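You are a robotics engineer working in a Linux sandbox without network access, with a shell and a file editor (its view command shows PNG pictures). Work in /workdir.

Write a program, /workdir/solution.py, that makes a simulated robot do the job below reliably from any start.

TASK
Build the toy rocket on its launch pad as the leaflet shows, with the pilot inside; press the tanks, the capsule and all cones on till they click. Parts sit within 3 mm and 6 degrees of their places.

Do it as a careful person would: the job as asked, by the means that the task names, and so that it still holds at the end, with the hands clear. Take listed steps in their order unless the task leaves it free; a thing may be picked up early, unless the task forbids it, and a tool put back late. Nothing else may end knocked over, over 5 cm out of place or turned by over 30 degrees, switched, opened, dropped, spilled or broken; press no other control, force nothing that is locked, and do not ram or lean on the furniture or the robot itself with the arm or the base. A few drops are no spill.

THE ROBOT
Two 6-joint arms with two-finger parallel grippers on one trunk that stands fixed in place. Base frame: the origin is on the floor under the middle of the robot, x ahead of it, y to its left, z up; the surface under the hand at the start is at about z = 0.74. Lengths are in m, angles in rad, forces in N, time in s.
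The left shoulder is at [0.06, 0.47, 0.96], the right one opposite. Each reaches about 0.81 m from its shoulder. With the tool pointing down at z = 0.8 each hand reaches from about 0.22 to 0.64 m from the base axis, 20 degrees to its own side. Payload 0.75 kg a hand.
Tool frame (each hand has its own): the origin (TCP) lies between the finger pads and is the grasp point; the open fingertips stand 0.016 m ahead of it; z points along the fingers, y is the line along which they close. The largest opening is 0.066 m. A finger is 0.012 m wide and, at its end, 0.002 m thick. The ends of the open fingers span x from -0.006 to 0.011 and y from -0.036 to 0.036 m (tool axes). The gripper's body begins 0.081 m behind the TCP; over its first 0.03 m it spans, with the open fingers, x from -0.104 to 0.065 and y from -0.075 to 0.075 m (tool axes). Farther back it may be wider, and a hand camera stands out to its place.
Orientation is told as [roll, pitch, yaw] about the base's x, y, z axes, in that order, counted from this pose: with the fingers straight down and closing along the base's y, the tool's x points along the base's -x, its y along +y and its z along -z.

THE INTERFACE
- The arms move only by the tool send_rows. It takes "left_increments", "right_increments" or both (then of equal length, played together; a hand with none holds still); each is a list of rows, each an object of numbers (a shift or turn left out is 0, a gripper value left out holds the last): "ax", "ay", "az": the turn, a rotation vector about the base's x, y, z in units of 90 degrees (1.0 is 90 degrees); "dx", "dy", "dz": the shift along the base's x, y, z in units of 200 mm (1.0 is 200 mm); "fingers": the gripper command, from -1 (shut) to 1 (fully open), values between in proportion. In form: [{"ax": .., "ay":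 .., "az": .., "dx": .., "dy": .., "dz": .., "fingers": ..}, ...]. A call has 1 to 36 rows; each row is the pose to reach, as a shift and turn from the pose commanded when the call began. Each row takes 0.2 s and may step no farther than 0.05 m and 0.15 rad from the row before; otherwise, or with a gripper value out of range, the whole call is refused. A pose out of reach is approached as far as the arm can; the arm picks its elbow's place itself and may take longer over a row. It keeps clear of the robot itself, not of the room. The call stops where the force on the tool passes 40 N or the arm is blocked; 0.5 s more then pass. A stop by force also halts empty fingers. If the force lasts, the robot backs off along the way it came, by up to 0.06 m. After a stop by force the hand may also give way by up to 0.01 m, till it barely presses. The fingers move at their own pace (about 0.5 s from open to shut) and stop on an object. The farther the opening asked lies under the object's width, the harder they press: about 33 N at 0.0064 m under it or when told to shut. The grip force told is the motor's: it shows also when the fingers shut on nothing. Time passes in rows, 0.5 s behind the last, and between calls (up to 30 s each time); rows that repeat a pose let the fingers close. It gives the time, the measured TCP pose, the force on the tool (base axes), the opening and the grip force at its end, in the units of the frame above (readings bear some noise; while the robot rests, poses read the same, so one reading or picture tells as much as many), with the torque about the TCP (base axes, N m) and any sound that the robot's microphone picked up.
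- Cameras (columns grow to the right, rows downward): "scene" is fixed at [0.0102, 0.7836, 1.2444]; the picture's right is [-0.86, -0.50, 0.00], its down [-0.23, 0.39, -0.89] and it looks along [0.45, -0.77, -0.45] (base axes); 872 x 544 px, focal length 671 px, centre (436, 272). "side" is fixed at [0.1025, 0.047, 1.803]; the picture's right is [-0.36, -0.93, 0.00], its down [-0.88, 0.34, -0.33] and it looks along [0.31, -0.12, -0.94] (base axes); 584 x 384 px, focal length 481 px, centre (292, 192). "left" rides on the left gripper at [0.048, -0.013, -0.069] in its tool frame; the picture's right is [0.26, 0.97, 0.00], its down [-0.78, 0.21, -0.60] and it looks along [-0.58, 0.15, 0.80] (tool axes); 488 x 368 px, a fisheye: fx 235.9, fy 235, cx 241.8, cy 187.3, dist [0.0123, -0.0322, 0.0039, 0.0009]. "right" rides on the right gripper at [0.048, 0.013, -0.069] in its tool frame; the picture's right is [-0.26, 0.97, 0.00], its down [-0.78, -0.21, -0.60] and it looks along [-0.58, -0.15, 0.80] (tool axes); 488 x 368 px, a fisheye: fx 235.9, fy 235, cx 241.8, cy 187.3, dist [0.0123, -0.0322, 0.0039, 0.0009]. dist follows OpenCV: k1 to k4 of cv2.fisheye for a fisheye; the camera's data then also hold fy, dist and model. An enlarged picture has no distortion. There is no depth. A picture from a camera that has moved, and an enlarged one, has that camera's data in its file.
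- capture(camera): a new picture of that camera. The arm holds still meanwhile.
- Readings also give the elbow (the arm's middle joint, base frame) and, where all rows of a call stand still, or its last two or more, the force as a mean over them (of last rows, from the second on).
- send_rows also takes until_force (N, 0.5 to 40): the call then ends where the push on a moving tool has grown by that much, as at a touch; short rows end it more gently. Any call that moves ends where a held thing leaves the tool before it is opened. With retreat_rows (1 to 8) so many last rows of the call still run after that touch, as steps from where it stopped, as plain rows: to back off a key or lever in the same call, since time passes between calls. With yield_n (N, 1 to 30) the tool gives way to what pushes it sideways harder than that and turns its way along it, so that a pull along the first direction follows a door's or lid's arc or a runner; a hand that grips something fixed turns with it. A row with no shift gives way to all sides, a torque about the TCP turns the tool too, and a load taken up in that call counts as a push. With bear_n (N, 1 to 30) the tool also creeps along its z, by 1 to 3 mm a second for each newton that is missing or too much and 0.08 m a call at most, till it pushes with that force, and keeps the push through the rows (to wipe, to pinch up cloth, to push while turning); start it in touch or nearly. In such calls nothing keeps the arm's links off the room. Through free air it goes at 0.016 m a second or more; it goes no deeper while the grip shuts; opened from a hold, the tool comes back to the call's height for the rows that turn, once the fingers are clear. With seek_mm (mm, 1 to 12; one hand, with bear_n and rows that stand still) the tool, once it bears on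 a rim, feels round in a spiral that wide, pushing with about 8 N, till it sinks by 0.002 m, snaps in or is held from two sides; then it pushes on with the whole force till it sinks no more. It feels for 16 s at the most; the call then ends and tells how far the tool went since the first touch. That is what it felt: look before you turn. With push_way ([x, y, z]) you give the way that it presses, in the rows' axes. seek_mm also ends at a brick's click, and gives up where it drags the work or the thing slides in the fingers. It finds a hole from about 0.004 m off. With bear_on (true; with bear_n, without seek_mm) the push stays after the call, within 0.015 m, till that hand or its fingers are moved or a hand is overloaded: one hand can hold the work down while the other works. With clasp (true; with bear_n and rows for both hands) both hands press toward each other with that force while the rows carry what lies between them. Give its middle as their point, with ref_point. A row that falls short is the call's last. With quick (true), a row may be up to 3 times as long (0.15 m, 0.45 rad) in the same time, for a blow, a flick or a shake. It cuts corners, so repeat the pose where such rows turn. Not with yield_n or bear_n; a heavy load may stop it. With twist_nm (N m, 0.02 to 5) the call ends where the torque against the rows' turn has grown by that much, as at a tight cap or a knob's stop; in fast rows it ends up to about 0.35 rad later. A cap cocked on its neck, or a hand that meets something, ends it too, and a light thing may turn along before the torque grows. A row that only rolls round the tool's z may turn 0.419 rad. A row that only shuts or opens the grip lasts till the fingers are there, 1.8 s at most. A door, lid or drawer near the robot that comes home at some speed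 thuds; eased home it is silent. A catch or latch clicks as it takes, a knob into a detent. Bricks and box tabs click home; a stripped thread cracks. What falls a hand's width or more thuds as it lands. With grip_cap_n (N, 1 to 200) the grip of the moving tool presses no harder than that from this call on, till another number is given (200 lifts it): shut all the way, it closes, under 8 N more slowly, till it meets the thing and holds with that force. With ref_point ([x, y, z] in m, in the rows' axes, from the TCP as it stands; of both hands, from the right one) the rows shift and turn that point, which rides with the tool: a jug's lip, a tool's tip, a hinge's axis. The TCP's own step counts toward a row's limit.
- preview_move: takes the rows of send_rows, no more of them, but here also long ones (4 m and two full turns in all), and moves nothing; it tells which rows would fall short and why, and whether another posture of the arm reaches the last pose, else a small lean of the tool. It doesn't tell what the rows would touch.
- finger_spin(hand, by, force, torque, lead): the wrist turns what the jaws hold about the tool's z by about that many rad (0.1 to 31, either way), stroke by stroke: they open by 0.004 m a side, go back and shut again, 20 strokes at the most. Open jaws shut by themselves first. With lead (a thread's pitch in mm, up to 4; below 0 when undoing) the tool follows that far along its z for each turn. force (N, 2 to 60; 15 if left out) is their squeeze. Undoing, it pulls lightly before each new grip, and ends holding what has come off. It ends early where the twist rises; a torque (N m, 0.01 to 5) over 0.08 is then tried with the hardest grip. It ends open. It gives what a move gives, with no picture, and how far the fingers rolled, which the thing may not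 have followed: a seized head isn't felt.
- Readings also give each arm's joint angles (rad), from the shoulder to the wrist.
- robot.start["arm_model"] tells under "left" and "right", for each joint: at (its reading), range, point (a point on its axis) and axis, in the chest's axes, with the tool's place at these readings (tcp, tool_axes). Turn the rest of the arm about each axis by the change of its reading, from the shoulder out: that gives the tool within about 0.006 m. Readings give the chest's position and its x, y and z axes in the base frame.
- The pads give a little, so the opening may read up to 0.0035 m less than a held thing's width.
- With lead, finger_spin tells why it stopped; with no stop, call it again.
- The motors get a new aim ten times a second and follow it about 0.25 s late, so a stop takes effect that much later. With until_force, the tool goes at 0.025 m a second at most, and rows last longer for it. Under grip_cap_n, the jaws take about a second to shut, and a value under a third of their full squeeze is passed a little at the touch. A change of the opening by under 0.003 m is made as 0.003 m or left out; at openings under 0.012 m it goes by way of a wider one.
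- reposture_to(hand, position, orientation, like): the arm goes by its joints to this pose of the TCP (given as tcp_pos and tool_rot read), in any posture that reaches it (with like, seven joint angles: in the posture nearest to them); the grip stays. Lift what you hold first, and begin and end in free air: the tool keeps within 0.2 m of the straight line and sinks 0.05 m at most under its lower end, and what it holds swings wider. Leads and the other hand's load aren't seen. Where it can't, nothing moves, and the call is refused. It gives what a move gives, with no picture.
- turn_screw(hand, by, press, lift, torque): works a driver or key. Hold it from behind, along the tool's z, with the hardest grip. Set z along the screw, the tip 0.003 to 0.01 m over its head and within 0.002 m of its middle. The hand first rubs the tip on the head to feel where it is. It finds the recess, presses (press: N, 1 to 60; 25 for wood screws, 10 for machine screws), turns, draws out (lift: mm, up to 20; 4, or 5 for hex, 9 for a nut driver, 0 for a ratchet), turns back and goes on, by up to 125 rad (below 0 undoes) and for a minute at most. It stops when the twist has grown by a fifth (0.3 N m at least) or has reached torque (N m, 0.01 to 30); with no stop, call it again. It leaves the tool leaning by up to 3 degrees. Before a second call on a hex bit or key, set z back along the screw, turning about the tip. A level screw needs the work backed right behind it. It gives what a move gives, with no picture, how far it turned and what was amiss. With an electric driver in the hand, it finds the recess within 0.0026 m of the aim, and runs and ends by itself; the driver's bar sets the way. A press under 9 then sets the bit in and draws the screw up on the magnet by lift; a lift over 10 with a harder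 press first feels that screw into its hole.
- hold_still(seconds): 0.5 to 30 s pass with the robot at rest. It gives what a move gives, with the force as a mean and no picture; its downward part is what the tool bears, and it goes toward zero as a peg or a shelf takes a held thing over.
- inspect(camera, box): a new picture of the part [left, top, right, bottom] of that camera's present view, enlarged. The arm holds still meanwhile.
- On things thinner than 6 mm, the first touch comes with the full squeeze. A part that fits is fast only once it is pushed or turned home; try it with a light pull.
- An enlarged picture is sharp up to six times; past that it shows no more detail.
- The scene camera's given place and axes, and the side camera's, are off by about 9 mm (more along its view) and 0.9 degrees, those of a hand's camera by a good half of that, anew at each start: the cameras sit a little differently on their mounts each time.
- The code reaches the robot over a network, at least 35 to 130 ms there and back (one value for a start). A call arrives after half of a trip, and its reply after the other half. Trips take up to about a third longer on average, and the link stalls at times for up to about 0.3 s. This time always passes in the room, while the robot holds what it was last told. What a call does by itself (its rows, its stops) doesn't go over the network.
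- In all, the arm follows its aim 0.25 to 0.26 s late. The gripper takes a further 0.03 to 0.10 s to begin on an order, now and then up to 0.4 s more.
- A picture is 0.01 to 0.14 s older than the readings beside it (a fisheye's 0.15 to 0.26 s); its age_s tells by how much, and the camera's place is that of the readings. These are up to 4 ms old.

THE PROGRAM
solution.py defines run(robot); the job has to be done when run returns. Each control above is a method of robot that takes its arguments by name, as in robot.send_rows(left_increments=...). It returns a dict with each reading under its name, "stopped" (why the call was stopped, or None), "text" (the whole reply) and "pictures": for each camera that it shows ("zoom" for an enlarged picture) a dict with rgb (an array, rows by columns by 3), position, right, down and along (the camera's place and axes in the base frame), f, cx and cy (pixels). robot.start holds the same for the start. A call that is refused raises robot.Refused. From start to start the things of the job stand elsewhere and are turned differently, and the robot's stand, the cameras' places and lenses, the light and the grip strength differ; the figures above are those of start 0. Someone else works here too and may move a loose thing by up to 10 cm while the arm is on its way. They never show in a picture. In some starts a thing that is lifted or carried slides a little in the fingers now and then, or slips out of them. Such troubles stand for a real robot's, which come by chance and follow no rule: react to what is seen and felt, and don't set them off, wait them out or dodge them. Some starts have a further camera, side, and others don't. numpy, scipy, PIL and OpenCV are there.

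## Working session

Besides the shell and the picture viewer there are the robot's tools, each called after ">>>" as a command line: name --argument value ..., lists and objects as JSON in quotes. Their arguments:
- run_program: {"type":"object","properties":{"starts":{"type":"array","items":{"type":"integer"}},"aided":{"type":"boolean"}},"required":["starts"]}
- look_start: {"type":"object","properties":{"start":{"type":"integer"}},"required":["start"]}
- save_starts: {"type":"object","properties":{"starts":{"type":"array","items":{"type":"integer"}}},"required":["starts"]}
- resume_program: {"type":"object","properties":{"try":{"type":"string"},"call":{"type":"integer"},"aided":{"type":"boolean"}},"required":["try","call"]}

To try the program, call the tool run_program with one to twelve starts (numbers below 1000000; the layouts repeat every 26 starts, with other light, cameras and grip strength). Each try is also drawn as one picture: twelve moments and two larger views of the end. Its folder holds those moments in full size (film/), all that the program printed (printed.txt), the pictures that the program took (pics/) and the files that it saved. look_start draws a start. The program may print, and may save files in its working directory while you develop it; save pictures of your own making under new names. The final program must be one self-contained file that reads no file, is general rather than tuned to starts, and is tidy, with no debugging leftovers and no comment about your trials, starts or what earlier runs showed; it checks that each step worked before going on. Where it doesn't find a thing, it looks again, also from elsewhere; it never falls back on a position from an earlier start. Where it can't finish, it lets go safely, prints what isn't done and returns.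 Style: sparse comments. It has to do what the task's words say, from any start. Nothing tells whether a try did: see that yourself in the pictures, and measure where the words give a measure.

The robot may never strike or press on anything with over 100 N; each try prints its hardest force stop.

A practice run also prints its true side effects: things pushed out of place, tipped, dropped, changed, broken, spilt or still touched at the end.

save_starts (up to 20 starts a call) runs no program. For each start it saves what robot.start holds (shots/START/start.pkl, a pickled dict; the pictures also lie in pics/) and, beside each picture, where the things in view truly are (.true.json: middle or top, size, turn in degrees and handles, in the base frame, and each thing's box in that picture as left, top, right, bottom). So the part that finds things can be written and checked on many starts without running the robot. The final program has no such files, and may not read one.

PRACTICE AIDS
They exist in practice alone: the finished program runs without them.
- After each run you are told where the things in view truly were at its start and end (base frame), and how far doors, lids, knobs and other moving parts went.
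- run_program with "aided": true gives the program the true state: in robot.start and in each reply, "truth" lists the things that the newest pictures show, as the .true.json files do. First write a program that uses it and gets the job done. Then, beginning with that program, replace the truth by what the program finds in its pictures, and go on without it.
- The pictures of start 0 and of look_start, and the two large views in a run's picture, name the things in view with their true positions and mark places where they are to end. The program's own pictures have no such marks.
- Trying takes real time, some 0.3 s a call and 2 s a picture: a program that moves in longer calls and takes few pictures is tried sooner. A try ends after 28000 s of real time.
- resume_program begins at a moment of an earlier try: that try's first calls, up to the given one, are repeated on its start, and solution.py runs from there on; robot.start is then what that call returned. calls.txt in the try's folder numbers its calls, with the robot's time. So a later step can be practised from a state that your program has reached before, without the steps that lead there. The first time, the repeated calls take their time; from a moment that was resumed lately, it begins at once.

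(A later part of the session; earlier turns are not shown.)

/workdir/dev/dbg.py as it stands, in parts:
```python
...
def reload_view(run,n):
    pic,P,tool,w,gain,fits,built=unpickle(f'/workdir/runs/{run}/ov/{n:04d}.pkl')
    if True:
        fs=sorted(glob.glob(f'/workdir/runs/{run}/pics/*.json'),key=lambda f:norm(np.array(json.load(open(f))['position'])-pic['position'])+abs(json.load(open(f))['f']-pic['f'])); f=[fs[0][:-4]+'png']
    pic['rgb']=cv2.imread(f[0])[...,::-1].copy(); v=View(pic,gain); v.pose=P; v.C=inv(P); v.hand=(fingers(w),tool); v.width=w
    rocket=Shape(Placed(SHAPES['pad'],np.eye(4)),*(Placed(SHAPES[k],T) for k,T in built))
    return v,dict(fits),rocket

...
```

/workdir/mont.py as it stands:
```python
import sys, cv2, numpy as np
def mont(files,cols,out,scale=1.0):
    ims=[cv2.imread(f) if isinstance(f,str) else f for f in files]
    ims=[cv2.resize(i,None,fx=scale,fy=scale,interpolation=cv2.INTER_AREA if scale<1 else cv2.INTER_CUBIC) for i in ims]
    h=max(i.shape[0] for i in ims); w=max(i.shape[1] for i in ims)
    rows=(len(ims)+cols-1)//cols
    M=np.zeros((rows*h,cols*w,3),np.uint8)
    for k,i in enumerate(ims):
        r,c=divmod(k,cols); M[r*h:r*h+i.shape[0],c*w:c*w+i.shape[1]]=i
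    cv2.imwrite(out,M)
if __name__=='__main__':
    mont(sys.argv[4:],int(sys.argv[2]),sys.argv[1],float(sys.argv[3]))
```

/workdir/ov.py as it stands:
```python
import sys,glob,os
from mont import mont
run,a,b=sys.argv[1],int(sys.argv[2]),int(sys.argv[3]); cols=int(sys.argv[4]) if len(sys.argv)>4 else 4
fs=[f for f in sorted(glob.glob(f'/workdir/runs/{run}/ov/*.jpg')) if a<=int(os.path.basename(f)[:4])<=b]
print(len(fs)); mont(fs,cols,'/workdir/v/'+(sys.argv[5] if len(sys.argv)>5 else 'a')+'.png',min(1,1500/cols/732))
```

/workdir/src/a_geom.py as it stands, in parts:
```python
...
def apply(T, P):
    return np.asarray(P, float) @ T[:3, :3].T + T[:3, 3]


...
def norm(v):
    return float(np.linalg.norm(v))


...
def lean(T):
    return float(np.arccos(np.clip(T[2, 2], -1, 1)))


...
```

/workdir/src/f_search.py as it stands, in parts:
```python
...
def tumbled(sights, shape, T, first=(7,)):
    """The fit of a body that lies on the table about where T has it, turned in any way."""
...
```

>>> run_program --starts '[1,2,4,6,8,9,13,15,19,21]'

```text
start 1: the program ran to its end; ended at 908 s after 501 calls; force stops 0; side effects: rocket cone0 is still touched; picture: runs/034_start1/film.png
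truly, at the start (base frame, m): launch pad middle [0.605, 0.034, 0.768], turned -82.0 degrees; engine bell middle [0.655, 0.422, 0.756], turned -158.0 degrees; tail section middle [0.46, 0.292, 0.773], turned -82.0 degrees; rocket fin middle [0.466, -0.18, 0.777], turned -95.0 degrees; rocket fin middle [0.455, -0.3, 0.777], turned -95.0 degrees; rocket fin middle [0.517, -0.185, 0.777], turned -95.0 degrees; rocket fin middle [0.507, -0.304, 0.777], turned -95.0 degrees; side booster middle [0.648, -0.157, 0.805], turned -95.0 degrees; side booster middle [0.631, -0.357, 0.805], turned -95.0 degrees; booster yoke middle [0.598, -0.253, 0.763], turned -95.0 degrees; toy pilot middle [0.559, 0.366, 0.762], turned 41.0 degrees; fuel tank middle [0.472, 0.205, 0.774], turned -82.0 degrees; booster cone middle [0.582, -0.152, 0.761], turned -95.0 degrees; booster cone middle [0.463, -0.411, 0.755], turned -149.0 degrees; oxygen tank middle [0.537, 0.43, 0.767], turned 41.0 degrees; adapter cone middle [0.543, 0.303, 0.761], turned -82.0 degrees
truly, at the end (base frame, m): launch pad middle [0.428, -0.017, 0.768], turned 139.0 degrees; engine bell middle [0.428, -0.016, 0.766], turned -25.0 degrees; tail section middle [0.427, -0.017, 0.803], turned 139.0 degrees; rocket fin middle [0.389, -0.019, 0.788], turned -176.0 degrees; rocket fin middle [0.43, -0.055, 0.788], turned -86.0 degrees; rocket fin middle [0.425, 0.021, 0.788], turned 94.0 degrees; rocket fin middle [0.465, -0.014, 0.788], turned 4.0 degrees; side booster middle [0.397, 0.01, 0.815], turned -122.0 degrees; side booster middle [0.458, -0.044, 0.815], turned -17.0 degrees; booster yoke middle [0.428, -0.017, 0.863], turned -42.0 degrees; toy pilot middle [0.559, 0.366, 0.762], turned 41.0 degrees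; fuel tank middle [0.427, -0.017, 0.848], turned -63.0 degrees; booster cone middle [0.336, 0.046, 1.055], turned -24.0 degrees; booster cone middle [0.458, -0.044, 0.881], turned 124.0 degrees; oxygen tank middle [0.537, 0.43, 0.767], turned 41.0 degrees; adapter cone middle [0.543, 0.304, 0.761], turned -82.0 degrees
11 built; 8 troubles; ake
    raise Trouble(f"the fingers did not close on the {by.name}")
vis.Trouble: the fingers did not close on the cone

start 2: the program ran to its end; ended at 475 s after 175 calls; force stops 0; side effects: rocket engine on the floor; picture: runs/034_start2/film.png
truly, at the start (base frame, m): launch pad middle [0.54, -0.008, 0.768], turned -70.0 degrees; engine bell middle [0.437, 0.408, 0.754], turned 126.0 degrees; tail section middle [0.468, 0.265, 0.773], turned -90.0 degrees; rocket fin middle [0.454, -0.244, 0.777], turned -88.0 degrees; rocket fin middle [0.459, -0.364, 0.777], turned -88.0 degrees; rocket fin middle [0.506, -0.242, 0.777], turned -88.0 degrees; rocket fin middle [0.511, -0.362, 0.777], turned -88.0 degrees; side booster middle [0.633, -0.198, 0.805], turned -88.0 degrees; side booster middle [0.641, -0.398, 0.805], turned -88.0 degrees; booster yoke middle [0.595, -0.299, 0.763], turned -88.0 degrees; toy pilot middle [0.634, 0.309, 0.762], turned -90.0 degrees; fuel tank middle [0.468, 0.177, 0.774], turned -90.0 degrees; booster cone middle [0.409, -0.424, 0.758], turned -64.0 degrees; booster cone middle [0.547, -0.444, 0.759], turned 85.0 degrees; oxygen tank middle [0.539, 0.395, 0.767], turned 77.0 degrees; adapter cone middle [0.576, 0.292, 0.761], turned -52.0 degrees
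truly, at the end (base frame, m): launch pad middle [0.428, -0.026, 0.768], turned -40.0 degrees; engine bell middle [0.259, 0.495, 0.019], turned 25.0 degrees; tail section middle [0.468, 0.265, 0.773], turned -90.0 degrees; rocket fin middle [0.454, -0.244, 0.777], turned -88.0 degrees; rocket fin middle [0.459, -0.364, 0.777], turned -88.0 degrees; rocket fin middle [0.506, -0.242, 0.777], turned -88.0 degrees; rocket fin middle [0.511, -0.362, 0.777], turned -88.0 degrees; side booster middle [0.633, -0.198, 0.805], turned -88.0 degrees; side booster middle [0.641, -0.398, 0.805], turned -88.0 degrees; booster yoke middle [0.595, -0.299, 0.763], turned -88.0 degrees; toy pilot middle [0.634, 0.309, 0.762], turned -90.0 degrees; fuel tank middle [0.468, 0.177, 0.774], turned -90.0 degrees; booster cone middle [0.409, -0.424, 0.758], turned -64.0 degrees; booster cone middle [0.547, -0.444, 0.759], turned 85.0 degrees; oxygen tank middle [0.539, 0.395, 0.767], turned 77.0 degrees; adapter cone middle [0.576, 0.292, 0.761], turned -52.0 degrees
0 built; 6 troubles;  245, in sight
    raise Trouble(f"the {part.kind.name} is not where it was")
vis.Trouble: the bell is not where it was

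start 4: the program ran to its end; ended at 1192 s after 618 calls; force stops 0; side effects: none; picture: runs/034_start4/film.png
truly, at the start (base frame, m): launch pad middle [0.478, 0.012, 0.768], turned -79.0 degrees; engine bell middle [0.367, 0.378, 0.756], turned -96.0 degrees; tail section middle [0.359, 0.29, 0.773], turned -96.0 degrees; rocket fin middle [0.363, -0.244, 0.777], turned -88.0 degrees; rocket fin middle [0.368, -0.364, 0.777], turned -88.0 degrees; rocket fin middle [0.415, -0.242, 0.777], turned -88.0 degrees; rocket fin middle [0.42, -0.362, 0.777], turned -88.0 degrees; side booster middle [0.541, -0.198, 0.805], turned -88.0 degrees; side booster middle [0.549, -0.398, 0.805], turned -88.0 degrees; booster yoke middle [0.503, -0.3, 0.763], turned -88.0 degrees; toy pilot middle [0.542, 0.259, 0.762], turned -174.0 degrees; fuel tank middle [0.35, 0.202, 0.774], turned -96.0 degrees; booster cone middle [0.314, -0.318, 0.758], turned 13.0 degrees; booster cone middle [0.437, -0.436, 0.761], turned 74.0 degrees; oxygen tank middle [0.486, 0.363, 0.767], turned 161.0 degrees; adapter cone middle [0.442, 0.282, 0.761], turned -96.0 degrees
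truly, at the end (base frame, m): launch pad middle [0.372, -0.009, 0.768], turned 147.0 degrees; engine bell middle [0.373, -0.009, 0.766], turned 37.0 degrees; tail section middle [0.372, -0.009, 0.803], turned 147.0 degrees; rocket fin middle [0.364, 0.029, 0.788], turned 102.0 degrees; rocket fin middle [0.335, -0.016, 0.788], turned -169.0 degrees; rocket fin middle [0.409, -0.001, 0.788], turned 12.0 degrees; rocket fin middle [0.38, -0.046, 0.788], turned -78.0 degrees; side booster middle [0.338, 0.014, 0.815], turned -60.0 degrees; side booster middle [0.407, -0.031, 0.815], turned -2.0 degrees; booster yoke middle [0.373, -0.008, 0.863], turned -33.0 degrees; toy pilot middle [0.372, -0.008, 0.948], turned -39.0 degrees; fuel tank middle [0.372, -0.009, 0.848], turned -144.0 degrees; booster cone middle [0.338, 0.014, 0.881], turned -142.0 degrees; booster cone middle [0.407, -0.031, 0.881], turned 132.0 degrees; oxygen tank middle [0.372, -0.009, 0.887], turned 173.0 degrees; adapter cone middle [0.372, -0.009, 0.913], turned -69.0 degrees
17 built; 5 troubles; ALL DONE

start 6: the program ran to its end; ended at 1270 s after 656 calls; force stops 0; side effects: none; picture: runs/034_start6/film.png
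truly, at the start (base frame, m): launch pad middle [0.556, 0.002, 0.768], turned -111.0 degrees; engine bell middle [0.6, 0.367, 0.756], turned 103.0 degrees; tail section middle [0.399, 0.321, 0.773], turned 170.0 degrees; rocket fin middle [0.406, -0.25, 0.777], turned -88.0 degrees; rocket fin middle [0.411, -0.37, 0.777], turned -88.0 degrees; rocket fin middle [0.458, -0.248, 0.777], turned -88.0 degrees; rocket fin middle [0.463, -0.368, 0.777], turned -88.0 degrees; side booster middle [0.584, -0.204, 0.805], turned -88.0 degrees; side booster middle [0.593, -0.404, 0.805], turned -88.0 degrees; booster yoke middle [0.546, -0.306, 0.763], turned -88.0 degrees; toy pilot middle [0.58, 0.286, 0.762], turned 129.0 degrees; fuel tank middle [0.418, 0.177, 0.774], turned -90.0 degrees; booster cone middle [0.518, -0.207, 0.761], turned -88.0 degrees; booster cone middle [0.502, -0.44, 0.761], turned -159.0 degrees; oxygen tank middle [0.462, 0.413, 0.765], turned 70.0 degrees; adapter cone middle [0.518, 0.32, 0.761], turned -74.0 degrees
truly, at the end (base frame, m): launch pad middle [0.386, -0.015, 0.768], turned 148.0 degrees; engine bell middle [0.386, -0.015, 0.766], turned -152.0 degrees; tail section middle [0.386, -0.016, 0.803], turned 58.0 degrees; rocket fin middle [0.377, 0.021, 0.788], turned 103.0 degrees; rocket fin middle [0.349, -0.025, 0.788], turned -167.0 degrees; rocket fin middle [0.423, -0.007, 0.788], turned 13.0 degrees; rocket fin middle [0.395, -0.053, 0.788], turned -77.0 degrees; side booster middle [0.42, -0.037, 0.815], turned -31.0 degrees; side booster middle [0.351, 0.007, 0.815], turned -27.0 degrees; booster yoke middle [0.386, -0.015, 0.863], turned -32.0 degrees; toy pilot middle [0.386, -0.016, 0.948], turned 56.0 degrees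; fuel tank middle [0.386, -0.016, 0.848], turned -61.0 degrees; booster cone middle [0.42, -0.037, 0.881], turned 16.0 degrees; booster cone middle [0.351, 0.007, 0.881], turned -115.0 degrees; oxygen tank middle [0.386, -0.016, 0.887], turned -37.0 degrees; adapter cone middle [0.386, -0.016, 0.913], turned -45.0 degrees
17 built; 4 troubles; ALL DONE

start 8: the program ran to its end; ended at 777 s after 397 calls; force stops 0; side effects: rocket fin2 on the floor; picture: runs/034_start8/film.png
truly, at the start (base frame, m): launch pad middle [0.524, 0.008, 0.768], turned -94.0 degrees; engine bell middle [0.472, 0.45, 0.756], turned 12.0 degrees; tail section middle [0.464, 0.32, 0.773], turned -98.0 degrees; rocket fin middle [0.464, -0.184, 0.777], turned -90.0 degrees; rocket fin middle [0.464, -0.304, 0.777], turned -90.0 degrees; rocket fin middle [0.516, -0.184, 0.777], turned -90.0 degrees; rocket fin middle [0.516, -0.304, 0.777], turned -90.0 degrees; side booster middle [0.644, -0.146, 0.805], turned -90.0 degrees; side booster middle [0.644, -0.346, 0.805], turned -90.0 degrees; booster yoke middle [0.602, -0.246, 0.763], turned -90.0 degrees; toy pilot middle [0.6, 0.21, 0.762], turned 176.0 degrees; fuel tank middle [0.453, 0.233, 0.774], turned -98.0 degrees; booster cone middle [0.408, -0.243, 0.758], turned -154.0 degrees; booster cone middle [0.43, -0.325, 0.761], turned 80.0 degrees; oxygen tank middle [0.613, 0.403, 0.767], turned 4.0 degrees; adapter cone middle [0.548, 0.309, 0.761], turned -98.0 degrees
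truly, at the end (base frame, m): launch pad middle [0.426, -0.015, 0.768], turned 144.0 degrees; engine bell middle [0.426, -0.015, 0.766], turned 97.0 degrees; tail section middle [0.426, -0.015, 0.803], turned 144.0 degrees; rocket fin middle [0.421, 0.023, 0.788], turned 99.0 degrees; rocket fin middle [0.388, -0.02, 0.788], turned -171.0 degrees; rocket fin middle [0.138, -0.578, 0.003], turned -50.0 degrees; rocket fin middle [0.464, -0.009, 0.788], turned 9.0 degrees; side booster middle [0.648, -0.145, 0.805], turned -89.0 degrees; side booster middle [0.65, -0.345, 0.805], turned -90.0 degrees; booster yoke middle [0.607, -0.246, 0.763], turned -90.0 degrees; toy pilot middle [0.6, 0.21, 0.762], turned 176.0 degrees; fuel tank middle [0.452, 0.233, 0.774], turned -98.0 degrees; booster cone middle [0.412, -0.243, 0.755], turned -155.0 degrees; booster cone middle [0.435, -0.326, 0.761], turned 80.0 degrees; oxygen tank middle [0.613, 0.403, 0.767], turned 4.0 degrees; adapter cone middle [0.547, 0.309, 0.761], turned -98.0 degrees
5 built; 8 troubles; kdir/src/h_job.py", line 216, in known
    raise Trouble(f"no {kind.name} is in sight")
vis.Trouble: no fin is in sight

start 9: the program ran to its end; ended at 1289 s after 685 calls; force stops 1, the hardest at 54 N; side effects: none; picture: runs/034_start9/film.png
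truly, at the start (base frame, m): launch pad middle [0.545, -0.036, 0.768], turned -103.0 degrees; engine bell middle [0.61, 0.412, 0.754], turned 67.0 degrees; tail section middle [0.434, 0.235, 0.773], turned -78.0 degrees; rocket fin middle [0.432, -0.256, 0.777], turned -85.0 degrees; rocket fin middle [0.442, -0.376, 0.777], turned -85.0 degrees; rocket fin middle [0.484, -0.252, 0.777], turned -85.0 degrees; rocket fin middle [0.494, -0.372, 0.777], turned -85.0 degrees; side booster middle [0.609, -0.203, 0.805], turned -85.0 degrees; side booster middle [0.625, -0.403, 0.805], turned -85.0 degrees; booster yoke middle [0.575, -0.307, 0.763], turned -85.0 degrees; toy pilot middle [0.615, 0.307, 0.762], turned -84.0 degrees; fuel tank middle [0.452, 0.149, 0.774], turned -78.0 degrees; booster cone middle [0.543, -0.209, 0.761], turned -85.0 degrees; booster cone middle [0.548, -0.393, 0.761], turned 162.0 degrees; oxygen tank middle [0.363, 0.301, 0.766], turned -80.0 degrees; adapter cone middle [0.516, 0.253, 0.761], turned -78.0 degrees
truly, at the end (base frame, m): launch pad middle [0.369, -0.025, 0.768], turned 146.0 degrees; engine bell middle [0.369, -0.025, 0.766], turned 94.0 degrees; tail section middle [0.369, -0.025, 0.803], turned 147.0 degrees; rocket fin middle [0.406, -0.017, 0.788], turned 12.0 degrees; rocket fin middle [0.376, -0.063, 0.788], turned -78.0 degrees; rocket fin middle [0.361, 0.012, 0.788], turned 102.0 degrees; rocket fin middle [0.331, -0.033, 0.788], turned -168.0 degrees; side booster middle [0.335, -0.002, 0.815], turned -71.0 degrees; side booster middle [0.403, -0.047, 0.815], turned 13.0 degrees; booster yoke middle [0.369, -0.025, 0.863], turned -33.0 degrees; toy pilot middle [0.368, -0.026, 0.948], turned -177.0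 degrees; fuel tank middle [0.369, -0.025, 0.848], turned -64.0 degrees; booster cone middle [0.335, -0.002, 0.881], turned 10.0 degrees; booster cone middle [0.403, -0.047, 0.881], turned 178.0 degrees; oxygen tank middle [0.369, -0.025, 0.887], turned 39.0 degrees; adapter cone middle [0.369, -0.025, 0.913], turned -21.0 degrees
17 built; 8 troubles; ALL DONE

start 13: the program ran to its end; ended at 997 s after 525 calls; force stops 0; side effects: rocket cone0 on the floor; picture: runs/034_start13/film.png
truly, at the start (base frame, m): launch pad middle [0.46, -0.025, 0.768], turned -82.0 degrees; engine bell middle [0.377, 0.404, 0.754], turned 134.0 degrees; tail section middle [0.368, 0.255, 0.773], turned -100.0 degrees; rocket fin middle [0.381, -0.218, 0.777], turned -96.0 degrees; rocket fin middle [0.369, -0.338, 0.777], turned -96.0 degrees; rocket fin middle [0.433, -0.224, 0.777], turned -96.0 degrees; rocket fin middle [0.42, -0.343, 0.777], turned -96.0 degrees; side booster middle [0.564, -0.199, 0.805], turned -96.0 degrees; side booster middle [0.543, -0.398, 0.805], turned -96.0 degrees; booster yoke middle [0.512, -0.294, 0.763], turned -96.0 degrees; toy pilot middle [0.508, 0.265, 0.762], turned 39.0 degrees; fuel tank middle [0.353, 0.169, 0.774], turned -100.0 degrees; booster cone middle [0.369, -0.399, 0.761], turned -117.0 degrees; booster cone middle [0.31, -0.411, 0.758], turned -22.0 degrees; oxygen tank middle [0.499, 0.363, 0.767], turned 38.0 degrees; adapter cone middle [0.546, 0.143, 0.761], turned 165.0 degrees
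truly, at the end (base frame, m): launch pad middle [0.377, -0.023, 0.768], turned 149.0 degrees; engine bell middle [0.377, -0.023, 0.766], turned 146.0 degrees; tail section middle [0.377, -0.023, 0.803], turned 149.0 degrees; rocket fin middle [0.34, -0.032, 0.788], turned -166.0 degrees; rocket fin middle [0.386, -0.06, 0.788], turned -76.0 degrees; rocket fin middle [0.368, 0.014, 0.788], turned 104.0 degrees; rocket fin middle [0.414, -0.014, 0.788], turned 14.0 degrees; side booster middle [0.412, -0.044, 0.815], turned -21.0 degrees; side booster middle [0.342, -0.002, 0.815], turned 7.0 degrees; booster yoke middle [0.377, -0.023, 0.863], turned -31.0 degrees; toy pilot middle [0.508, 0.265, 0.762], turned 39.0 degrees; fuel tank middle [0.377, -0.023, 0.848], turned -174.0 degrees; booster cone middle [0.975, -0.234, 0.011], turned 79.0 degrees; booster cone middle [0.412, -0.044, 0.881], turned -134.0 degrees; oxygen tank middle [0.499, 0.363, 0.767], turned 38.0 degrees; adapter cone middle [0.546, 0.143, 0.761], turned 165.0 degrees
11 built; 9 troubles; dir/src/h_job.py", line 216, in known
    raise Trouble(f"no {kind.name} is in sight")
vis.Trouble: no cone is in sight

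start 15: the program ran to its end; ended at 1332 s after 710 calls; force stops 0; side effects: none; picture: runs/034_start15/film.png
truly, at the start (base frame, m): launch pad middle [0.463, -0.09, 0.768], turned -88.0 degrees; engine bell middle [0.316, 0.332, 0.756], turned -39.0 degrees; tail section middle [0.357, 0.21, 0.773], turned -82.0 degrees; rocket fin middle [0.362, -0.253, 0.777], turned -90.0 degrees; rocket fin middle [0.362, -0.373, 0.777], turned -90.0 degrees; rocket fin middle [0.414, -0.253, 0.777], turned -90.0 degrees; rocket fin middle [0.414, -0.373, 0.777], turned -90.0 degrees; side booster middle [0.542, -0.215, 0.805], turned -90.0 degrees; side booster middle [0.542, -0.415, 0.805], turned -90.0 degrees; booster yoke middle [0.5, -0.315, 0.763], turned -90.0 degrees; toy pilot middle [0.561, 0.135, 0.762], turned -90.0 degrees; fuel tank middle [0.369, 0.123, 0.774], turned -82.0 degrees; booster cone middle [0.422, -0.444, 0.761], turned 109.0 degrees; booster cone middle [0.323, -0.42, 0.761], turned 97.0 degrees; oxygen tank middle [0.502, 0.33, 0.767], turned -155.0 degrees; adapter cone middle [0.475, 0.213, 0.761], turned -71.0 degrees
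truly, at the end (base frame, m): launch pad middle [0.37, -0.038, 0.768], turned -34.0 degrees; engine bell middle [0.37, -0.038, 0.766], turned 138.0 degrees; tail section middle [0.37, -0.038, 0.803], turned -34.0 degrees; rocket fin middle [0.378, -0.076, 0.788], turned -79.0 degrees; rocket fin middle [0.408, -0.031, 0.788], turned 11.0 degrees; rocket fin middle [0.364, -0.001, 0.788], turned 101.0 degrees; rocket fin middle [0.333, -0.045, 0.788], turned -169.0 degrees; side booster middle [0.336, -0.015, 0.815], turned -138.0 degrees; side booster middle [0.404, -0.061, 0.815], turned -109.0 degrees; booster yoke middle [0.37, -0.038, 0.863], turned -34.0 degrees; toy pilot middle [0.371, -0.038, 0.948], turned -152.0 degrees; fuel tank middle [0.37, -0.038, 0.848], turned -133.0 degrees; booster cone middle [0.404, -0.061, 0.881], turned -65.0 degrees; booster cone middle [0.336, -0.015, 0.881], turned -56.0 degrees; oxygen tank middle [0.37, -0.038, 0.887], turned 127.0 degrees; adapter cone middle [0.37, -0.038, 0.913], turned -127.0 degrees
17 built; 5 troubles; ALL DONE

start 19: the program ran to its end; ended at 1381 s after 693 calls; force stops 0; side effects: none; picture: runs/034_start19/film.png
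truly, at the start (base frame, m): launch pad middle [0.574, -0.033, 0.768], turned -90.0 degrees; engine bell middle [0.374, 0.369, 0.756], turned -32.0 degrees; tail section middle [0.411, 0.266, 0.773], turned -91.0 degrees; rocket fin middle [0.412, -0.253, 0.777], turned -90.0 degrees; rocket fin middle [0.412, -0.373, 0.777], turned -90.0 degrees; rocket fin middle [0.464, -0.253, 0.777], turned -90.0 degrees; rocket fin middle [0.464, -0.373, 0.777], turned -90.0 degrees; side booster middle [0.592, -0.215, 0.805], turned -90.0 degrees; side booster middle [0.592, -0.415, 0.805], turned -90.0 degrees; booster yoke middle [0.55, -0.315, 0.763], turned -90.0 degrees; toy pilot middle [0.548, 0.171, 0.762], turned 168.0 degrees; fuel tank middle [0.408, 0.178, 0.774], turned -91.0 degrees; booster cone middle [0.353, -0.298, 0.755], turned 7.0 degrees; booster cone middle [0.643, -0.419, 0.758], turned -105.0 degrees; oxygen tank middle [0.542, 0.402, 0.766], turned -169.0 degrees; adapter cone middle [0.495, 0.264, 0.761], turned -91.0 degrees
truly, at the end (base frame, m): launch pad middle [0.362, -0.022, 0.768], turned -27.0 degrees; engine bell middle [0.362, -0.022, 0.766], turned 23.0 degrees; tail section middle [0.362, -0.022, 0.803], turned -27.0 degrees; rocket fin middle [0.35, 0.014, 0.788], turned 108.0 degrees; rocket fin middle [0.398, -0.01, 0.788], turned 18.0 degrees; rocket fin middle [0.326, -0.034, 0.788], turned -162.0 degrees; rocket fin middle [0.374, -0.058, 0.788], turned -72.0 degrees; side booster middle [0.326, -0.003, 0.815], turned -128.0 degrees; side booster middle [0.399, -0.04, 0.815], turned -86.0 degrees; booster yoke middle [0.362, -0.022, 0.863], turned -28.0 degrees; toy pilot middle [0.455, 0.467, 0.748], turned -59.0 degrees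; fuel tank middle [0.362, -0.022, 0.848], turned -132.0 degrees; booster cone middle [0.399, -0.04, 0.881], turned 66.0 degrees; booster cone middle [0.326, -0.003, 0.881], turned -116.0 degrees; oxygen tank middle [0.362, -0.022, 0.887], turned 119.0 degrees; adapter cone middle [0.362, -0.022, 0.913], turned -164.0 degrees
15 built; 9 troubles; 245, in sight
    raise Trouble(f"the {part.kind.name} is not where it was")
vis.Trouble: the pilot is not where it was

start 21: the program ran to its end; ended at 1002 s after 559 calls; force stops 0; side effects: none; picture: runs/034_start21/film.png
truly, at the start (base frame, m): launch pad middle [0.446, -0.074, 0.768], turned -98.0 degrees; engine bell middle [0.338, 0.334, 0.755], turned 87.0 degrees; tail section middle [0.368, 0.243, 0.773], turned 159.0 degrees; rocket fin middle [0.38, -0.285, 0.777], turned -95.0 degrees; rocket fin middle [0.369, -0.404, 0.777], turned -95.0 degrees; rocket fin middle [0.432, -0.289, 0.777], turned -95.0 degrees; rocket fin middle [0.421, -0.409, 0.777], turned -95.0 degrees; side booster middle [0.563, -0.263, 0.805], turned -95.0 degrees; side booster middle [0.544, -0.462, 0.805], turned -95.0 degrees; booster yoke middle [0.512, -0.359, 0.763], turned -95.0 degrees; toy pilot middle [0.546, 0.19, 0.762], turned -42.0 degrees; fuel tank middle [0.365, 0.117, 0.774], turned -95.0 degrees; booster cone middle [0.411, -0.466, 0.761], turned -9.0 degrees; booster cone middle [0.309, -0.352, 0.755], turned -100.0 degrees; oxygen tank middle [0.548, 0.291, 0.767], turned 18.0 degrees; adapter cone middle [0.46, 0.239, 0.761], turned 100.0 degrees
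truly, at the end (base frame, m): launch pad middle [0.366, -0.029, 0.768], turned 150.0 degrees; engine bell middle [0.367, -0.029, 0.766], turned 104.0 degrees; tail section middle [0.367, -0.029, 0.803], turned -120.0 degrees; rocket fin middle [0.33, -0.039, 0.788], turned -165.0 degrees; rocket fin middle [0.357, 0.008, 0.788], turned 105.0 degrees; rocket fin middle [0.403, -0.019, 0.788], turned 15.0 degrees; rocket fin middle [0.376, -0.066, 0.788], turned -75.0 degrees; side booster middle [0.331, -0.009, 0.815], turned -125.0 degrees; side booster middle [0.402, -0.05, 0.815], turned -91.0 degrees; booster yoke middle [0.367, -0.029, 0.863], turned 150.0 degrees; toy pilot middle [0.367, -0.029, 0.948], turned -131.0 degrees; fuel tank middle [0.367, -0.029, 0.848], turned -154.0 degrees; booster cone middle [0.402, -0.05, 0.881], turned -69.0 degrees; booster cone middle [0.331, -0.009, 0.881], turned 111.0 degrees; oxygen tank middle [0.367, -0.029, 0.887], turned -41.0 degrees; adapter cone middle [0.367, -0.029, 0.913], turned 131.0 degrees
17 built; 1 troubles; ALL DONE
```

```bash
cd /workdir; for s in 8 13 1 19 9 2; do echo "=== $s"; grep "DROPPED\|Trouble:\|spare\|meeting\|width\|stopped\|heard: [a-rt-z]\|^== " runs/034_start$s/log.txt | cut -c1-150 | awk '/DROPPED/{p=1} p&&/^== /{c++; if(c>0 && last~/^== /){last=$0;next}} p{print; last=$0}' | grep -v "width" | tail -22; done
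```

```text
=== 8
DROPPED ['bell', 'here', 0.5] [0.471  0.4522 0.7458] [0.4768 0.4543 0.834 ]
Trouble: dropped on purpose.
== bell call 102 cpu 50 wall 342 mem 255
== tail call 130 cpu 55 wall 394 mem 255
   [139 send_rows] heard: thud, thud
DROPPED ['fin', 'flat', 0.4] [ 0.5156 -0.161   0.7447] [ 0.3598 -0.1796  0.8214]
Trouble: dropped on purpose.
== fin call 176 cpu 59 wall 483 mem 255
== fin call 205 cpu 65 wall 564 mem 255
== fin call 285 cpu 80 wall 807 mem 255
Trouble: no fin is in sight.
Trouble: no fin is in sight.
Trouble: no fin is in sight.
Trouble: no fin is in sight.
Trouble: no fin is in sight.
Trouble: no fin is in sight.
vis.Trouble: no fin is in sight
=== 13
== fin call 237 cpu 72 wall 660 mem 255
== fin call 260 cpu 76 wall 705 mem 255
== fuel call 285 cpu 80 wall 763 mem 255
== booster call 313 cpu 86 wall 824 mem 255
== booster call 340 cpu 91 wall 889 mem 255
== yoke call 362 cpu 99 wall 975 mem 269
DROPPED ['cone', 'flat', 0.5] [ 0.3767 -0.3972  0.7464] [ 0.4345 -0.4409  0.8253]
Trouble: dropped on purpose.
Trouble: the cone lies otherwise than it seemed.
     spare 3.0 0.026000000000000002 usual 298.0 [[0.534, 0.073, -0.842, 0.299], [-0.586, -0.686, -0.431, -0.4], [-0.61, 0.724, -0.324, 0.756]]
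     meeting [0.3325 0.0407 1.0589] 17 clash [0.0] [  71.   42.   94. -150.   95.  -48.] [-51.   2.  95. -25.  42.  38.]
== cone call 428 cpu 134 wall 1369 mem 269
     spare 1.3 0.026000000000000002 usual 334.2 [[-0.477, 0.404, -0.781, 0.299], [0.876, 0.145, -0.461, -0.401], [-0.073, -0.903, -0.422, 0.753]]
Trouble: the cone is not where it was.
   [442 send_rows] heard: thud
   [444 send_rows] heard: thud
Trouble: no cone is in sight.
Trouble: no cone is in sight.
Trouble: no cone is in sight.
Trouble: no cone is in sight.
Trouble: no cone is in sight.
vis.Trouble: no cone is in sight
=== 1
== fin call 266 cpu 88 wall 800 mem 251
== fuel call 290 cpu 92 wall 860 mem 251
== booster call 314 cpu 97 wall 921 mem 251
== booster call 339 cpu 103 wall 981 mem 251
== yoke call 362 cpu 109 wall 1042 mem 251
DROPPED ['cone', 'flat', 0.5] [ 0.5799 -0.1545  0.7446] [ 0.3801 -0.2621  0.8281]
Trouble: dropped on purpose.
== cone call 410 cpu 135 wall 1197 mem 297
     spare 3.4 0.026000000000000002 usual 173.3 [[-0.158, 0.257, 0.953, 0.383], [0.9, 0.436, 0.032, -0.249], [-0.407, 0.863, -0.3, 0.755]]
     meeting [0.3354 0.0406 1.0593] 24 clash [1.2403517398930242] [  43.   42.   78.  113.   88. -119.] [-56.   0.  97.  -5.  38.   4.]
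Trouble: the fingers did not close on the cone.
     meeting [0.3354 0.0406 1.0593] 24 clash [0.693325071913704] [  43.   42.   78.  113.   88. -119.] [-56.   0.  97.  -5.  38.   4.]
Trouble: the fingers did not close on the cone.
     meeting [0.3354 0.0406 1.0593] 24 clash [0.3391782262425048] [  43.   42.   78.  113.   88. -119.] [-56.   0.  97.  -5.  38.   4.]
Trouble: the fingers did not close on the cone.
     meeting [0.3354 0.0406 1.0593] 24 clash [0.7128026445804059] [  43.   42.   78.  113.   88. -119.] [-56.   0.  97.  -5.  38.   4.]
Trouble: the fingers did not close on the cone.
     meeting [0.3354 0.0406 1.0593] 24 clash [0.5384167274354101] [  43.   42.   78.  113.   88. -119.] [-56.   0.  97.  -5.  38.   4.]
Trouble: the fingers did not close on the cone.
     meeting [0.3354 0.0406 1.0593] 24 clash [0.3556929045031237] [  43.   42.   78.  113.   88. -119.] [-56.   0.  97.  -5.  38.   4.]
Trouble: the fingers did not close on the cone.
vis.Trouble: the fingers did not close on the cone
=== 19
Trouble: dropped on purpose.
== cone call 499 cpu 169 wall 1420 mem 310
     spare 0.7 0.026000000000000002 usual 284.7 [[-0.479, -0.049, 0.876, 0.516], [-0.598, 0.75, -0.285, -0.274], [-0.643, -0.66, -0.389, 0.76]]
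     meeting [0.3325 0.0407 1.0589] 17 clash [0.9319307856622339] [  73.   41.   95. -151.   95.  123.] [-51.   2.  95. -24.  44.  36.]
== cone call 539 cpu 176 wall 1507 mem 310
== oxygen call 566 cpu 186 wall 1566 mem 315
== adapter call 590 cpu 193 wall 1619 mem 323
== capsule call 615 cpu 200 wall 1674 mem 323
DROPPED ['pilot', 'flat', 0.6] [0.5543 0.1689 0.7442] [0.3891 0.4216 0.826 ]
Trouble: dropped on purpose.
     spare 0.1 0.015 usual 304.8 [[-0.893, 0.417, 0.169, 0.458], [0.442, 0.746, 0.499, 0.448], [0.082, 0.52, -0.85, 0.779]]
Trouble: the pilot is not where it was.
     spare 0.1 0.015 usual 309.0 [[-0.889, 0.424, 0.172, 0.457], [0.452, 0.755, 0.476, 0.446], [0.071, 0.501, -0.863, 0.781]]
Trouble: the pilot is not where it was.
     spare 0.1 0.015 usual 304.6 [[-0.891, 0.421, 0.172, 0.457], [0.447, 0.744, 0.496, 0.448], [0.081, 0.519, -0.851, 0.78]]
Trouble: the pilot is not where it was.
     spare 0.1 0.015 usual 302.4 [[-0.408, 0.894, 0.185, 0.457], [0.824, 0.274, 0.497, 0.447], [0.393, 0.355, -0.848, 0.78]]
Trouble: the pilot is not where it was.
     spare 0.1 0.015 usual 308.9 [[-0.407, 0.895, 0.182, 0.458], [0.826, 0.276, 0.491, 0.448], [0.39, 0.35, -0.852, 0.779]]
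Trouble: the pilot is not where it was.
    self.take(self.use(arm), part, spare or kind, spare_plan if spare else lambda: plan(part)[1])
vis.Trouble: the pilot is not where it was
=== 9
== fin call 245 cpu 161 wall 786 mem 257
== fin call 285 cpu 168 wall 914 mem 257
== fin call 314 cpu 174 wall 984 mem 257
== fuel call 345 cpu 179 wall 1069 mem 257
== booster call 377 cpu 187 wall 1148 mem 257
== booster call 406 cpu 195 wall 1221 mem 257
== yoke call 427 cpu 202 wall 1283 mem 257
Trouble: the fingers did not close on the cone.
DROPPED ['cone', 'flat', 0.5] [ 0.5535 -0.2001  0.7467] [ 0.4023 -0.3304  0.8277]
Trouble: dropped on purpose.
== cone call 483 cpu 224 wall 1432 mem 257
Trouble: the cone lies otherwise than it seemed.
     spare 0.7 0.026000000000000002 usual 135.9 [[0.674, 0.63, 0.386, 0.348], [0.504, -0.009, -0.864, -0.223], [-0.541, 0.776, -0.324, 0.756]]
     meeting [0.3328 0.0395 1.0593] 24 clash [0.0] [  70.   40.   98. -157.   95.  -56.] [-51.   2.  96. -25.  43.  36.]
== cone call 531 cpu 241 wall 1535 mem 257
   [534 send_rows] stopped in row 7 (left hand): the force on the tool passed its limit at 54 N (the readings are from after the stop); the commanded 
Trouble: the left arm stopped in row 7 (left hand): the force on the tool passed its limit at 54 N (the readings are from after the stop); the command
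== oxygen call 570 cpu 251 wall 1612 mem 277
== adapter call 603 cpu 263 wall 1712 mem 295
== capsule call 626 cpu 270 wall 1768 mem 295
== pilot call 655 cpu 278 wall 1822 mem 295
== nose call 684 cpu 286 wall 1891 mem 295
=== 2
DROPPED ['bell', 'flat', 0.2] [0.4324 0.4116 0.7451] [0.3687 0.2658 0.8367]
Trouble: dropped on purpose.
     spare 3.5 0.034 usual 0.0 [[0.439, 0.543, 0.716, 0.272], [-0.465, -0.544, 0.698, -0.217], [0.769, -0.64, 0.014, 0.761]]
Trouble: the bell is not where it was.
     spare 3.6 0.034 usual 0.0 [[-0.349, -0.604, 0.717, 0.268], [0.446, 0.566, 0.693, -0.213], [-0.824, 0.562, 0.072, 0.769]]
Trouble: the bell is not where it was.
     spare 3.9 0.034 usual 0.0 [[0.665, 0.213, 0.716, 0.272], [-0.692, -0.186, 0.698, -0.216], [0.282, -0.959, 0.023, 0.76]]
Trouble: the bell is not where it was.
     spare 122.0 0.034 usual 230.6 [[-0.779, 0.614, -0.128, 0.722], [0.179, 0.022, -0.984, 0.419], [-0.601, -0.789, -0.128, 0.753]]
Trouble: the bell is not where it was.
     spare 0.0 0.034 usual 161.9 [[0.312, 0.56, -0.768, 0.276], [0.38, 0.667, 0.641, 0.187], [0.871, -0.491, -0.005, 0.776]]
Trouble: the bell is not where it was.
    self.take(self.use(arm), part, spare or kind, spare_plan if spare else lambda: plan(part)[1])
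vis.Trouble: the bell is not where it was
```

```bash
cd /workdir; grep -n -A8 "== cone call 531" runs/034_start9/log.txt | cut -c1-400; awk '$1>=529 && $1<=538' runs/034_start9/lag.txt | python -c "
import sys,numpy as np
for l in sys.stdin:
    v=np.array(l.split(),float); print(int(v[0]),int(v[1]),*[np.degrees(v[2+6*i:8+6*i]).round().astype(int).tolist() for i in range(4)],v[26:])
"; grep -B7 -m1 "did not close" runs/034_start1/log.txt | cut -c1-150; python ov.py 034_start1 411 432 4; cp v/a.png v/b.png; python ov.py 034_start19 630 660 4; python - <<'EOF'
import cv2,numpy as np
a,b=cv2.imread('/workdir/v/a.png'),cv2.imread('/workdir/v/b.png'); w=max(a.shape[1],b.shape[1])
cv2.imwrite('/workdir/v/a.png',np.vstack([np.pad(x,((0,0),(0,w-x.shape[1]),(0,0))) for x in (b,a)]))
EOF
```

```text
243:== cone call 531 cpu 241 wall 1535 mem 257
244-     sight oxygen 0.75 [ 0.6 -2.4  0.9 -1.5 -1.9 -0.4]
245-   [534 send_rows] stopped in row 7 (left hand): the force on the tool passed its limit at 54 N (the readings are from after the stop); the commanded pose is now the measured one
246-Trouble: the left arm stopped in row 7 (left hand): the force on the tool passed its limit at 54 N (the readings are from after the stop); the commanded pose is now the measured one.
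247-     sight oxygen 0.76 [-1.8 -6.  -0.4 -0.3  0.8 -0. ]
248-     sight oxygen 0.76 [ 0.2  0.1  0.2 -0.   0.  -0. ]
249-     sight oxygen 0.79 [-0.3  0.   0.2  0.  -0.   0. ]
250-     sight oxygen 0.79 [-0.1 -0.   0.  -0.  -0.  -0. ]
251-     width 50.6 of 52
529 1 [-60, 29, 85, -2, 44, 4] [-60, 25, 81, -1, 49, 4] [-60, 24, 80, -1, 51, 3] [-60, 26, 81, -1, 51, 3] [ 0.      0.5    -5.1     0.0396]
530 1 [-60, 26, 81, -1, 51, 3] [-60, 17, 95, 1, 40, -3] [-61, 14, 100, 2, 35, -4] [-60, 16, 100, 2, 36, -4] [ 5.9    -7.9     0.      0.0396]
532 1 [-60, 16, 100, 2, 36, -4] [-22, 15, 120, -17, 47, 126] [-23, 15, 120, -17, 46, 126] [-22, 16, 120, -17, 46, 126] [ 1.6    -1.      3.1     0.0655]
534 1 [-22, 16, 120, -17, 46, 126] [-22, 22, 123, -22, 36, 133] [-22, 20, 122, -21, 39, 132] [-22, 20, 122, -21, 39, 132] [-0.3    -0.2    -4.2     0.0655]
535 1 [-22, 20, 122, -21, 39, 132] [-22, 16, 121, -19, 44, 129] [-22, 12, 120, -17, 49, 127] [-22, 12, 120, -17, 49, 127] [-0.8     0.9    -4.7     0.0655]
537 1 [-22, 12, 120, -17, 49, 127] [-24, 16, 118, -13, 50, 137] [-24, 16, 118, -13, 49, 137] [-24, 17, 118, -13, 49, 136] [ 1.4    -0.9     2.8     0.0655]
     width 24.8 of 26
     sight cone 0.82 [ 0.  -0.4  0.4  0.1  0.2  0.4]
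     meeting [0.3354 0.0406 1.0593] 24 clash [1.2403517398930242] [  43.   42.   78.  113.   88. -119.] [-56.   0.  97.  -5.  38.   4.]
     sight cone 0.83 [-0.2 -4.  -4.6 -0.3 -0.  -0.1]
     sight cone 0.79 [-0.  -0.  -0.5  0.  -0.   0. ]
     sight cone 0.76 [-0.  -0.1 -0.3  0.2  0.   0. ]
     width 34.7 of 26
Trouble: the fingers did not close on the cone.
7
6
```

View /workdir/v/a.png

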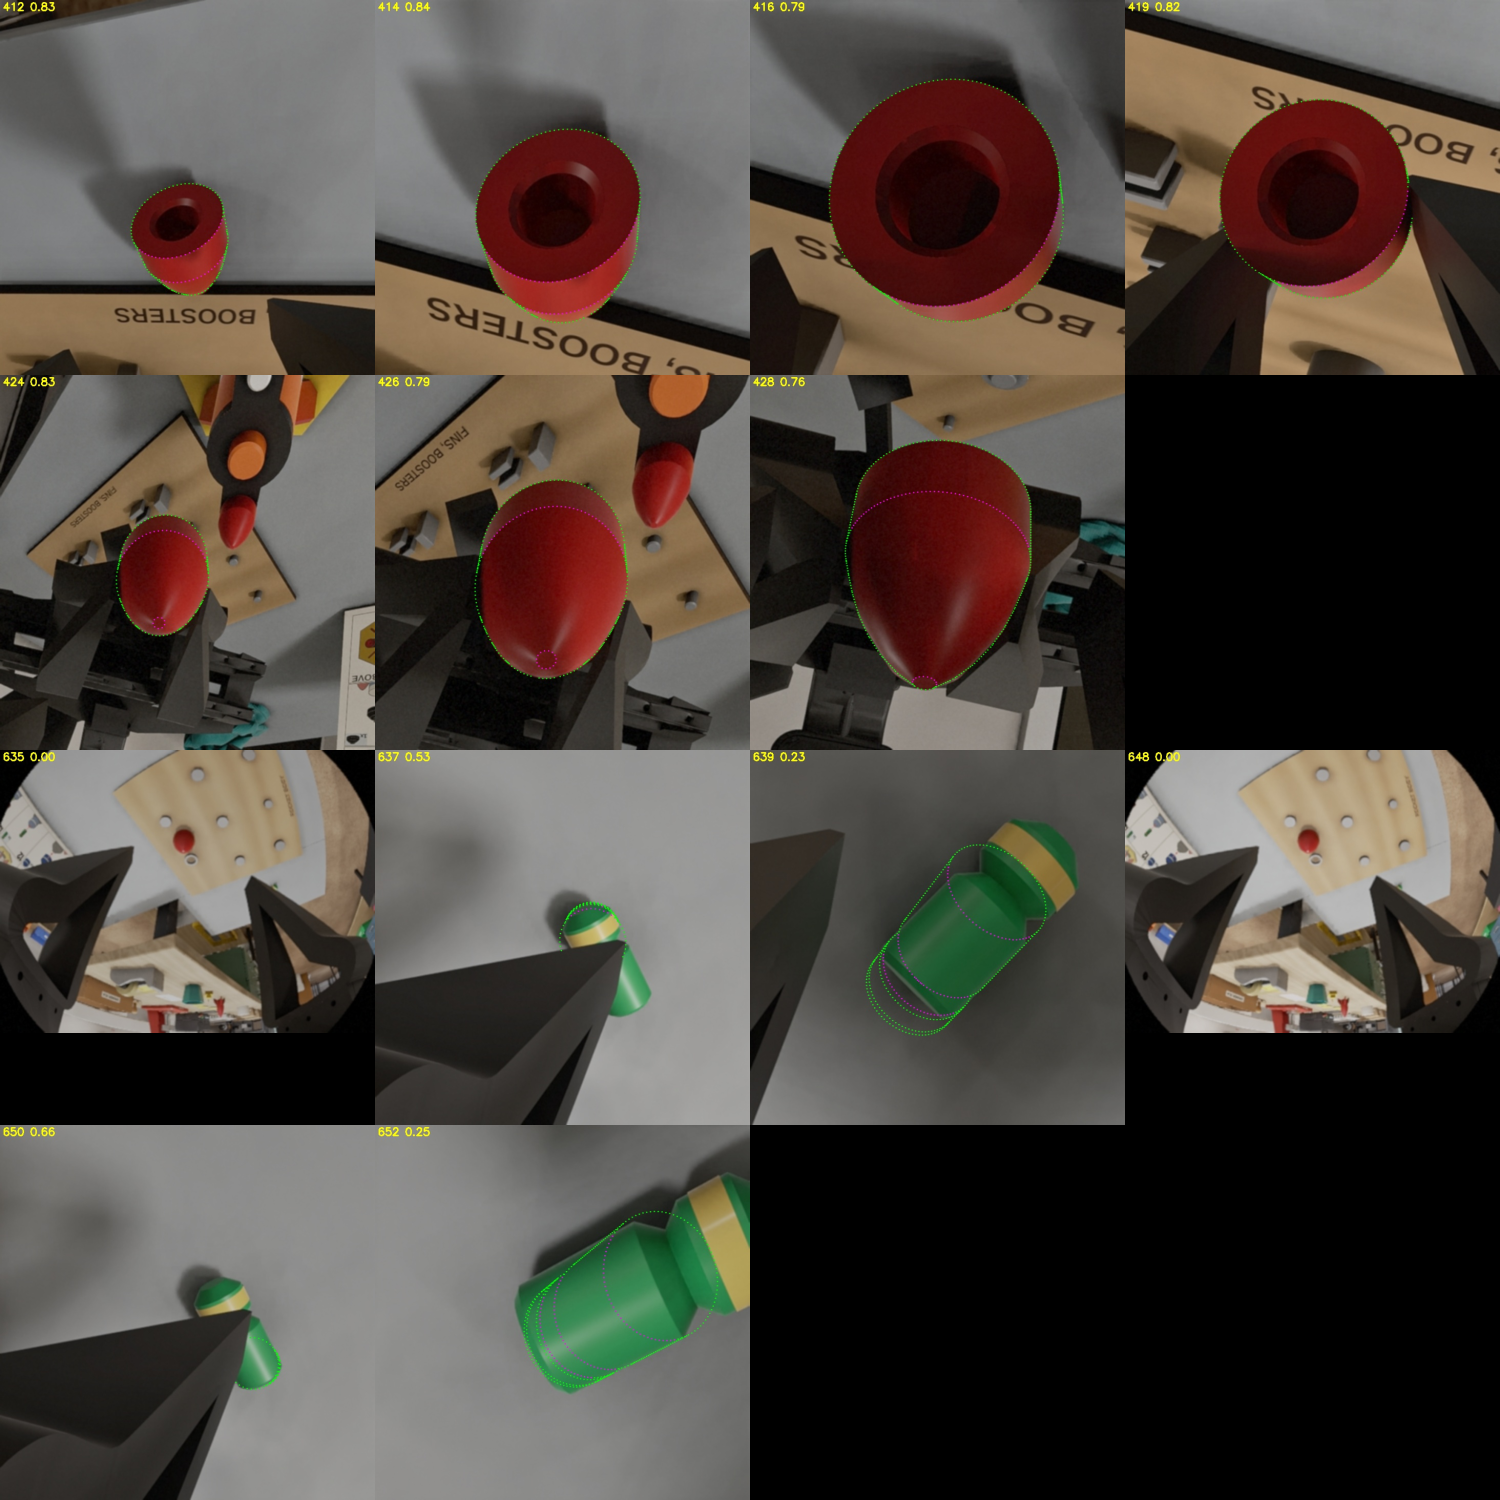

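```bash
cd /workdir/dev; grep -n "class View" -A42 ../src/d_vision.py; cat > t_fall5.py <<'EOF'
from dbg import *
for n in (637,639,650,652,663,665):
    v,fits,_=reload_view('034_start19',n); shape=SHAPES['pilot']; T=fits['pilot']; d=norm((v.C@T)[:3,3])
    for first in ((28,14),(60,30,14)):
        t=time.time(); f=tumbled([(v,v.C,[v.hand])],shape,T,first)
        print(n,round(v.picture['f']/d/1000,1),first,round(time.time()-t),round(f.score,2),f.count,apply(f.T,shape.middle).round(3),round(lean(f.T)/DEG))
EOF
python t_fall5.py
```

```text
25:class View:
26-    """A picture with its lens. Poses handed to it are in the camera's frame."""
27-
28-    def __init__(self, picture, gain=1.0):
29-        self.picture = picture
30-        self.rgb = cv2.GaussianBlur(picture["rgb"].astype(np.float32), (0, 0), 0.7) * np.float32(gain)
31-        self.size = np.array(self.rgb.shape[1::-1])
32-        self.f = np.array([picture["f"], picture.get("fy", picture["f"])])
33-        self.centre = np.array([picture["cx"], picture["cy"]]) - 0.5
34-        self.dist = picture.get("dist")
35-        self.colours = (255 * colour_maps(self.rgb)).astype(np.uint8)
36-        self.told = pose(ortho(np.array([picture[k] for k in ("right", "down", "along")]).T), picture["position"])
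37-
38-    def bend(self, t):
39-        return t * np.polyval(np.r_[self.dist[::-1], 1], t * t)
40-
41-    def project(self, P):
42-        if self.dist is None:
43-            return P[:, :2] / np.maximum(P[:, 2:], 1e-4) * self.f + self.centre
44-        r = np.hypot(P[:, 0], P[:, 1]) + 1e-12
45-        return P[:, :2] * (self.bend(np.minimum(np.arctan2(r, P[:, 2]), 1.6)) / r)[:, None] * self.f + self.centre
46-
47-    def rays(self, uv):
48-        xy = (np.asarray(uv, float) - self.centre) / self.f
49-        if self.dist is None:
50-            return unit(np.c_[xy, np.ones(len(xy))])
51-        r = np.linalg.norm(xy, axis=1) + 1e-12
52-        table = np.linspace(0, 1.6, 400)
53-        t = np.interp(r, self.bend(table), table)
54-        return np.c_[xy * (np.sin(t) / r)[:, None], np.cos(t)]
55-
56-    def inside(self, uv, margin=0):
57-        good = ((uv >= margin) & (uv <= self.size - 1 - margin)).all(-1)
58-        if self.dist is not None:
59-            good &= np.linalg.norm(uv - self.centre, axis=-1) < 1.02 * self.f[0] - margin
60-        return good
61-
62-    def sample(self, uv):
63-        uv = uv.astype(np.float32)
64-        return cv2.remap(self.rgb, uv[..., 0], uv[..., 1], cv2.INTER_LINEAR, borderMode=cv2.BORDER_REPLICATE)
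65-
66-    def agrees(self, uv, colour, beside):
67-        """How well these pixels show a colour; the unknown background is taken to differ from a hue beside it."""
637 5.2 (28, 14) 6 0.61 104.654164032191 [0.452 0.459 0.757] 155
637 5.2 (60, 30, 14) 10 0.65 154.95971143000895 [0.459 0.468 0.747] 91
639 9.3 (28, 14) 11 0.37 214.127689962735 [0.467 0.469 0.76 ] 6
639 9.3 (60, 30, 14) 19 0.37 213.6528314309856 [0.467 0.469 0.759] 6
650 4.2 (28, 14) 7 0.39 98.70163274953818 [0.465 0.466 0.762] 33
650 4.2 (60, 30, 14) 11 0.69 92.33769474645374 [0.467 0.468 0.757] 147
652 9.9 (28, 14) 12 0.17 313.12883143741135 [0.463 0.472 0.755] 147
652 9.9 (60, 30, 14) 17 0.28 474.16970763403265 [0.466 0.47  0.75 ] 88
663 4.4 (28, 14) 5 0.68 68.31052101875756 [0.463 0.468 0.751] 157
663 4.4 (60, 30, 14) 7 0.68 88.70313591301864 [0.467 0.466 0.761] 146
665 9.5 (28, 14) 8 0.3 271.4988402930885 [0.463 0.466 0.763] 168
665 9.5 (60, 30, 14) 20 0.36 224.80949339965932 [0.466 0.469 0.757] 9
```

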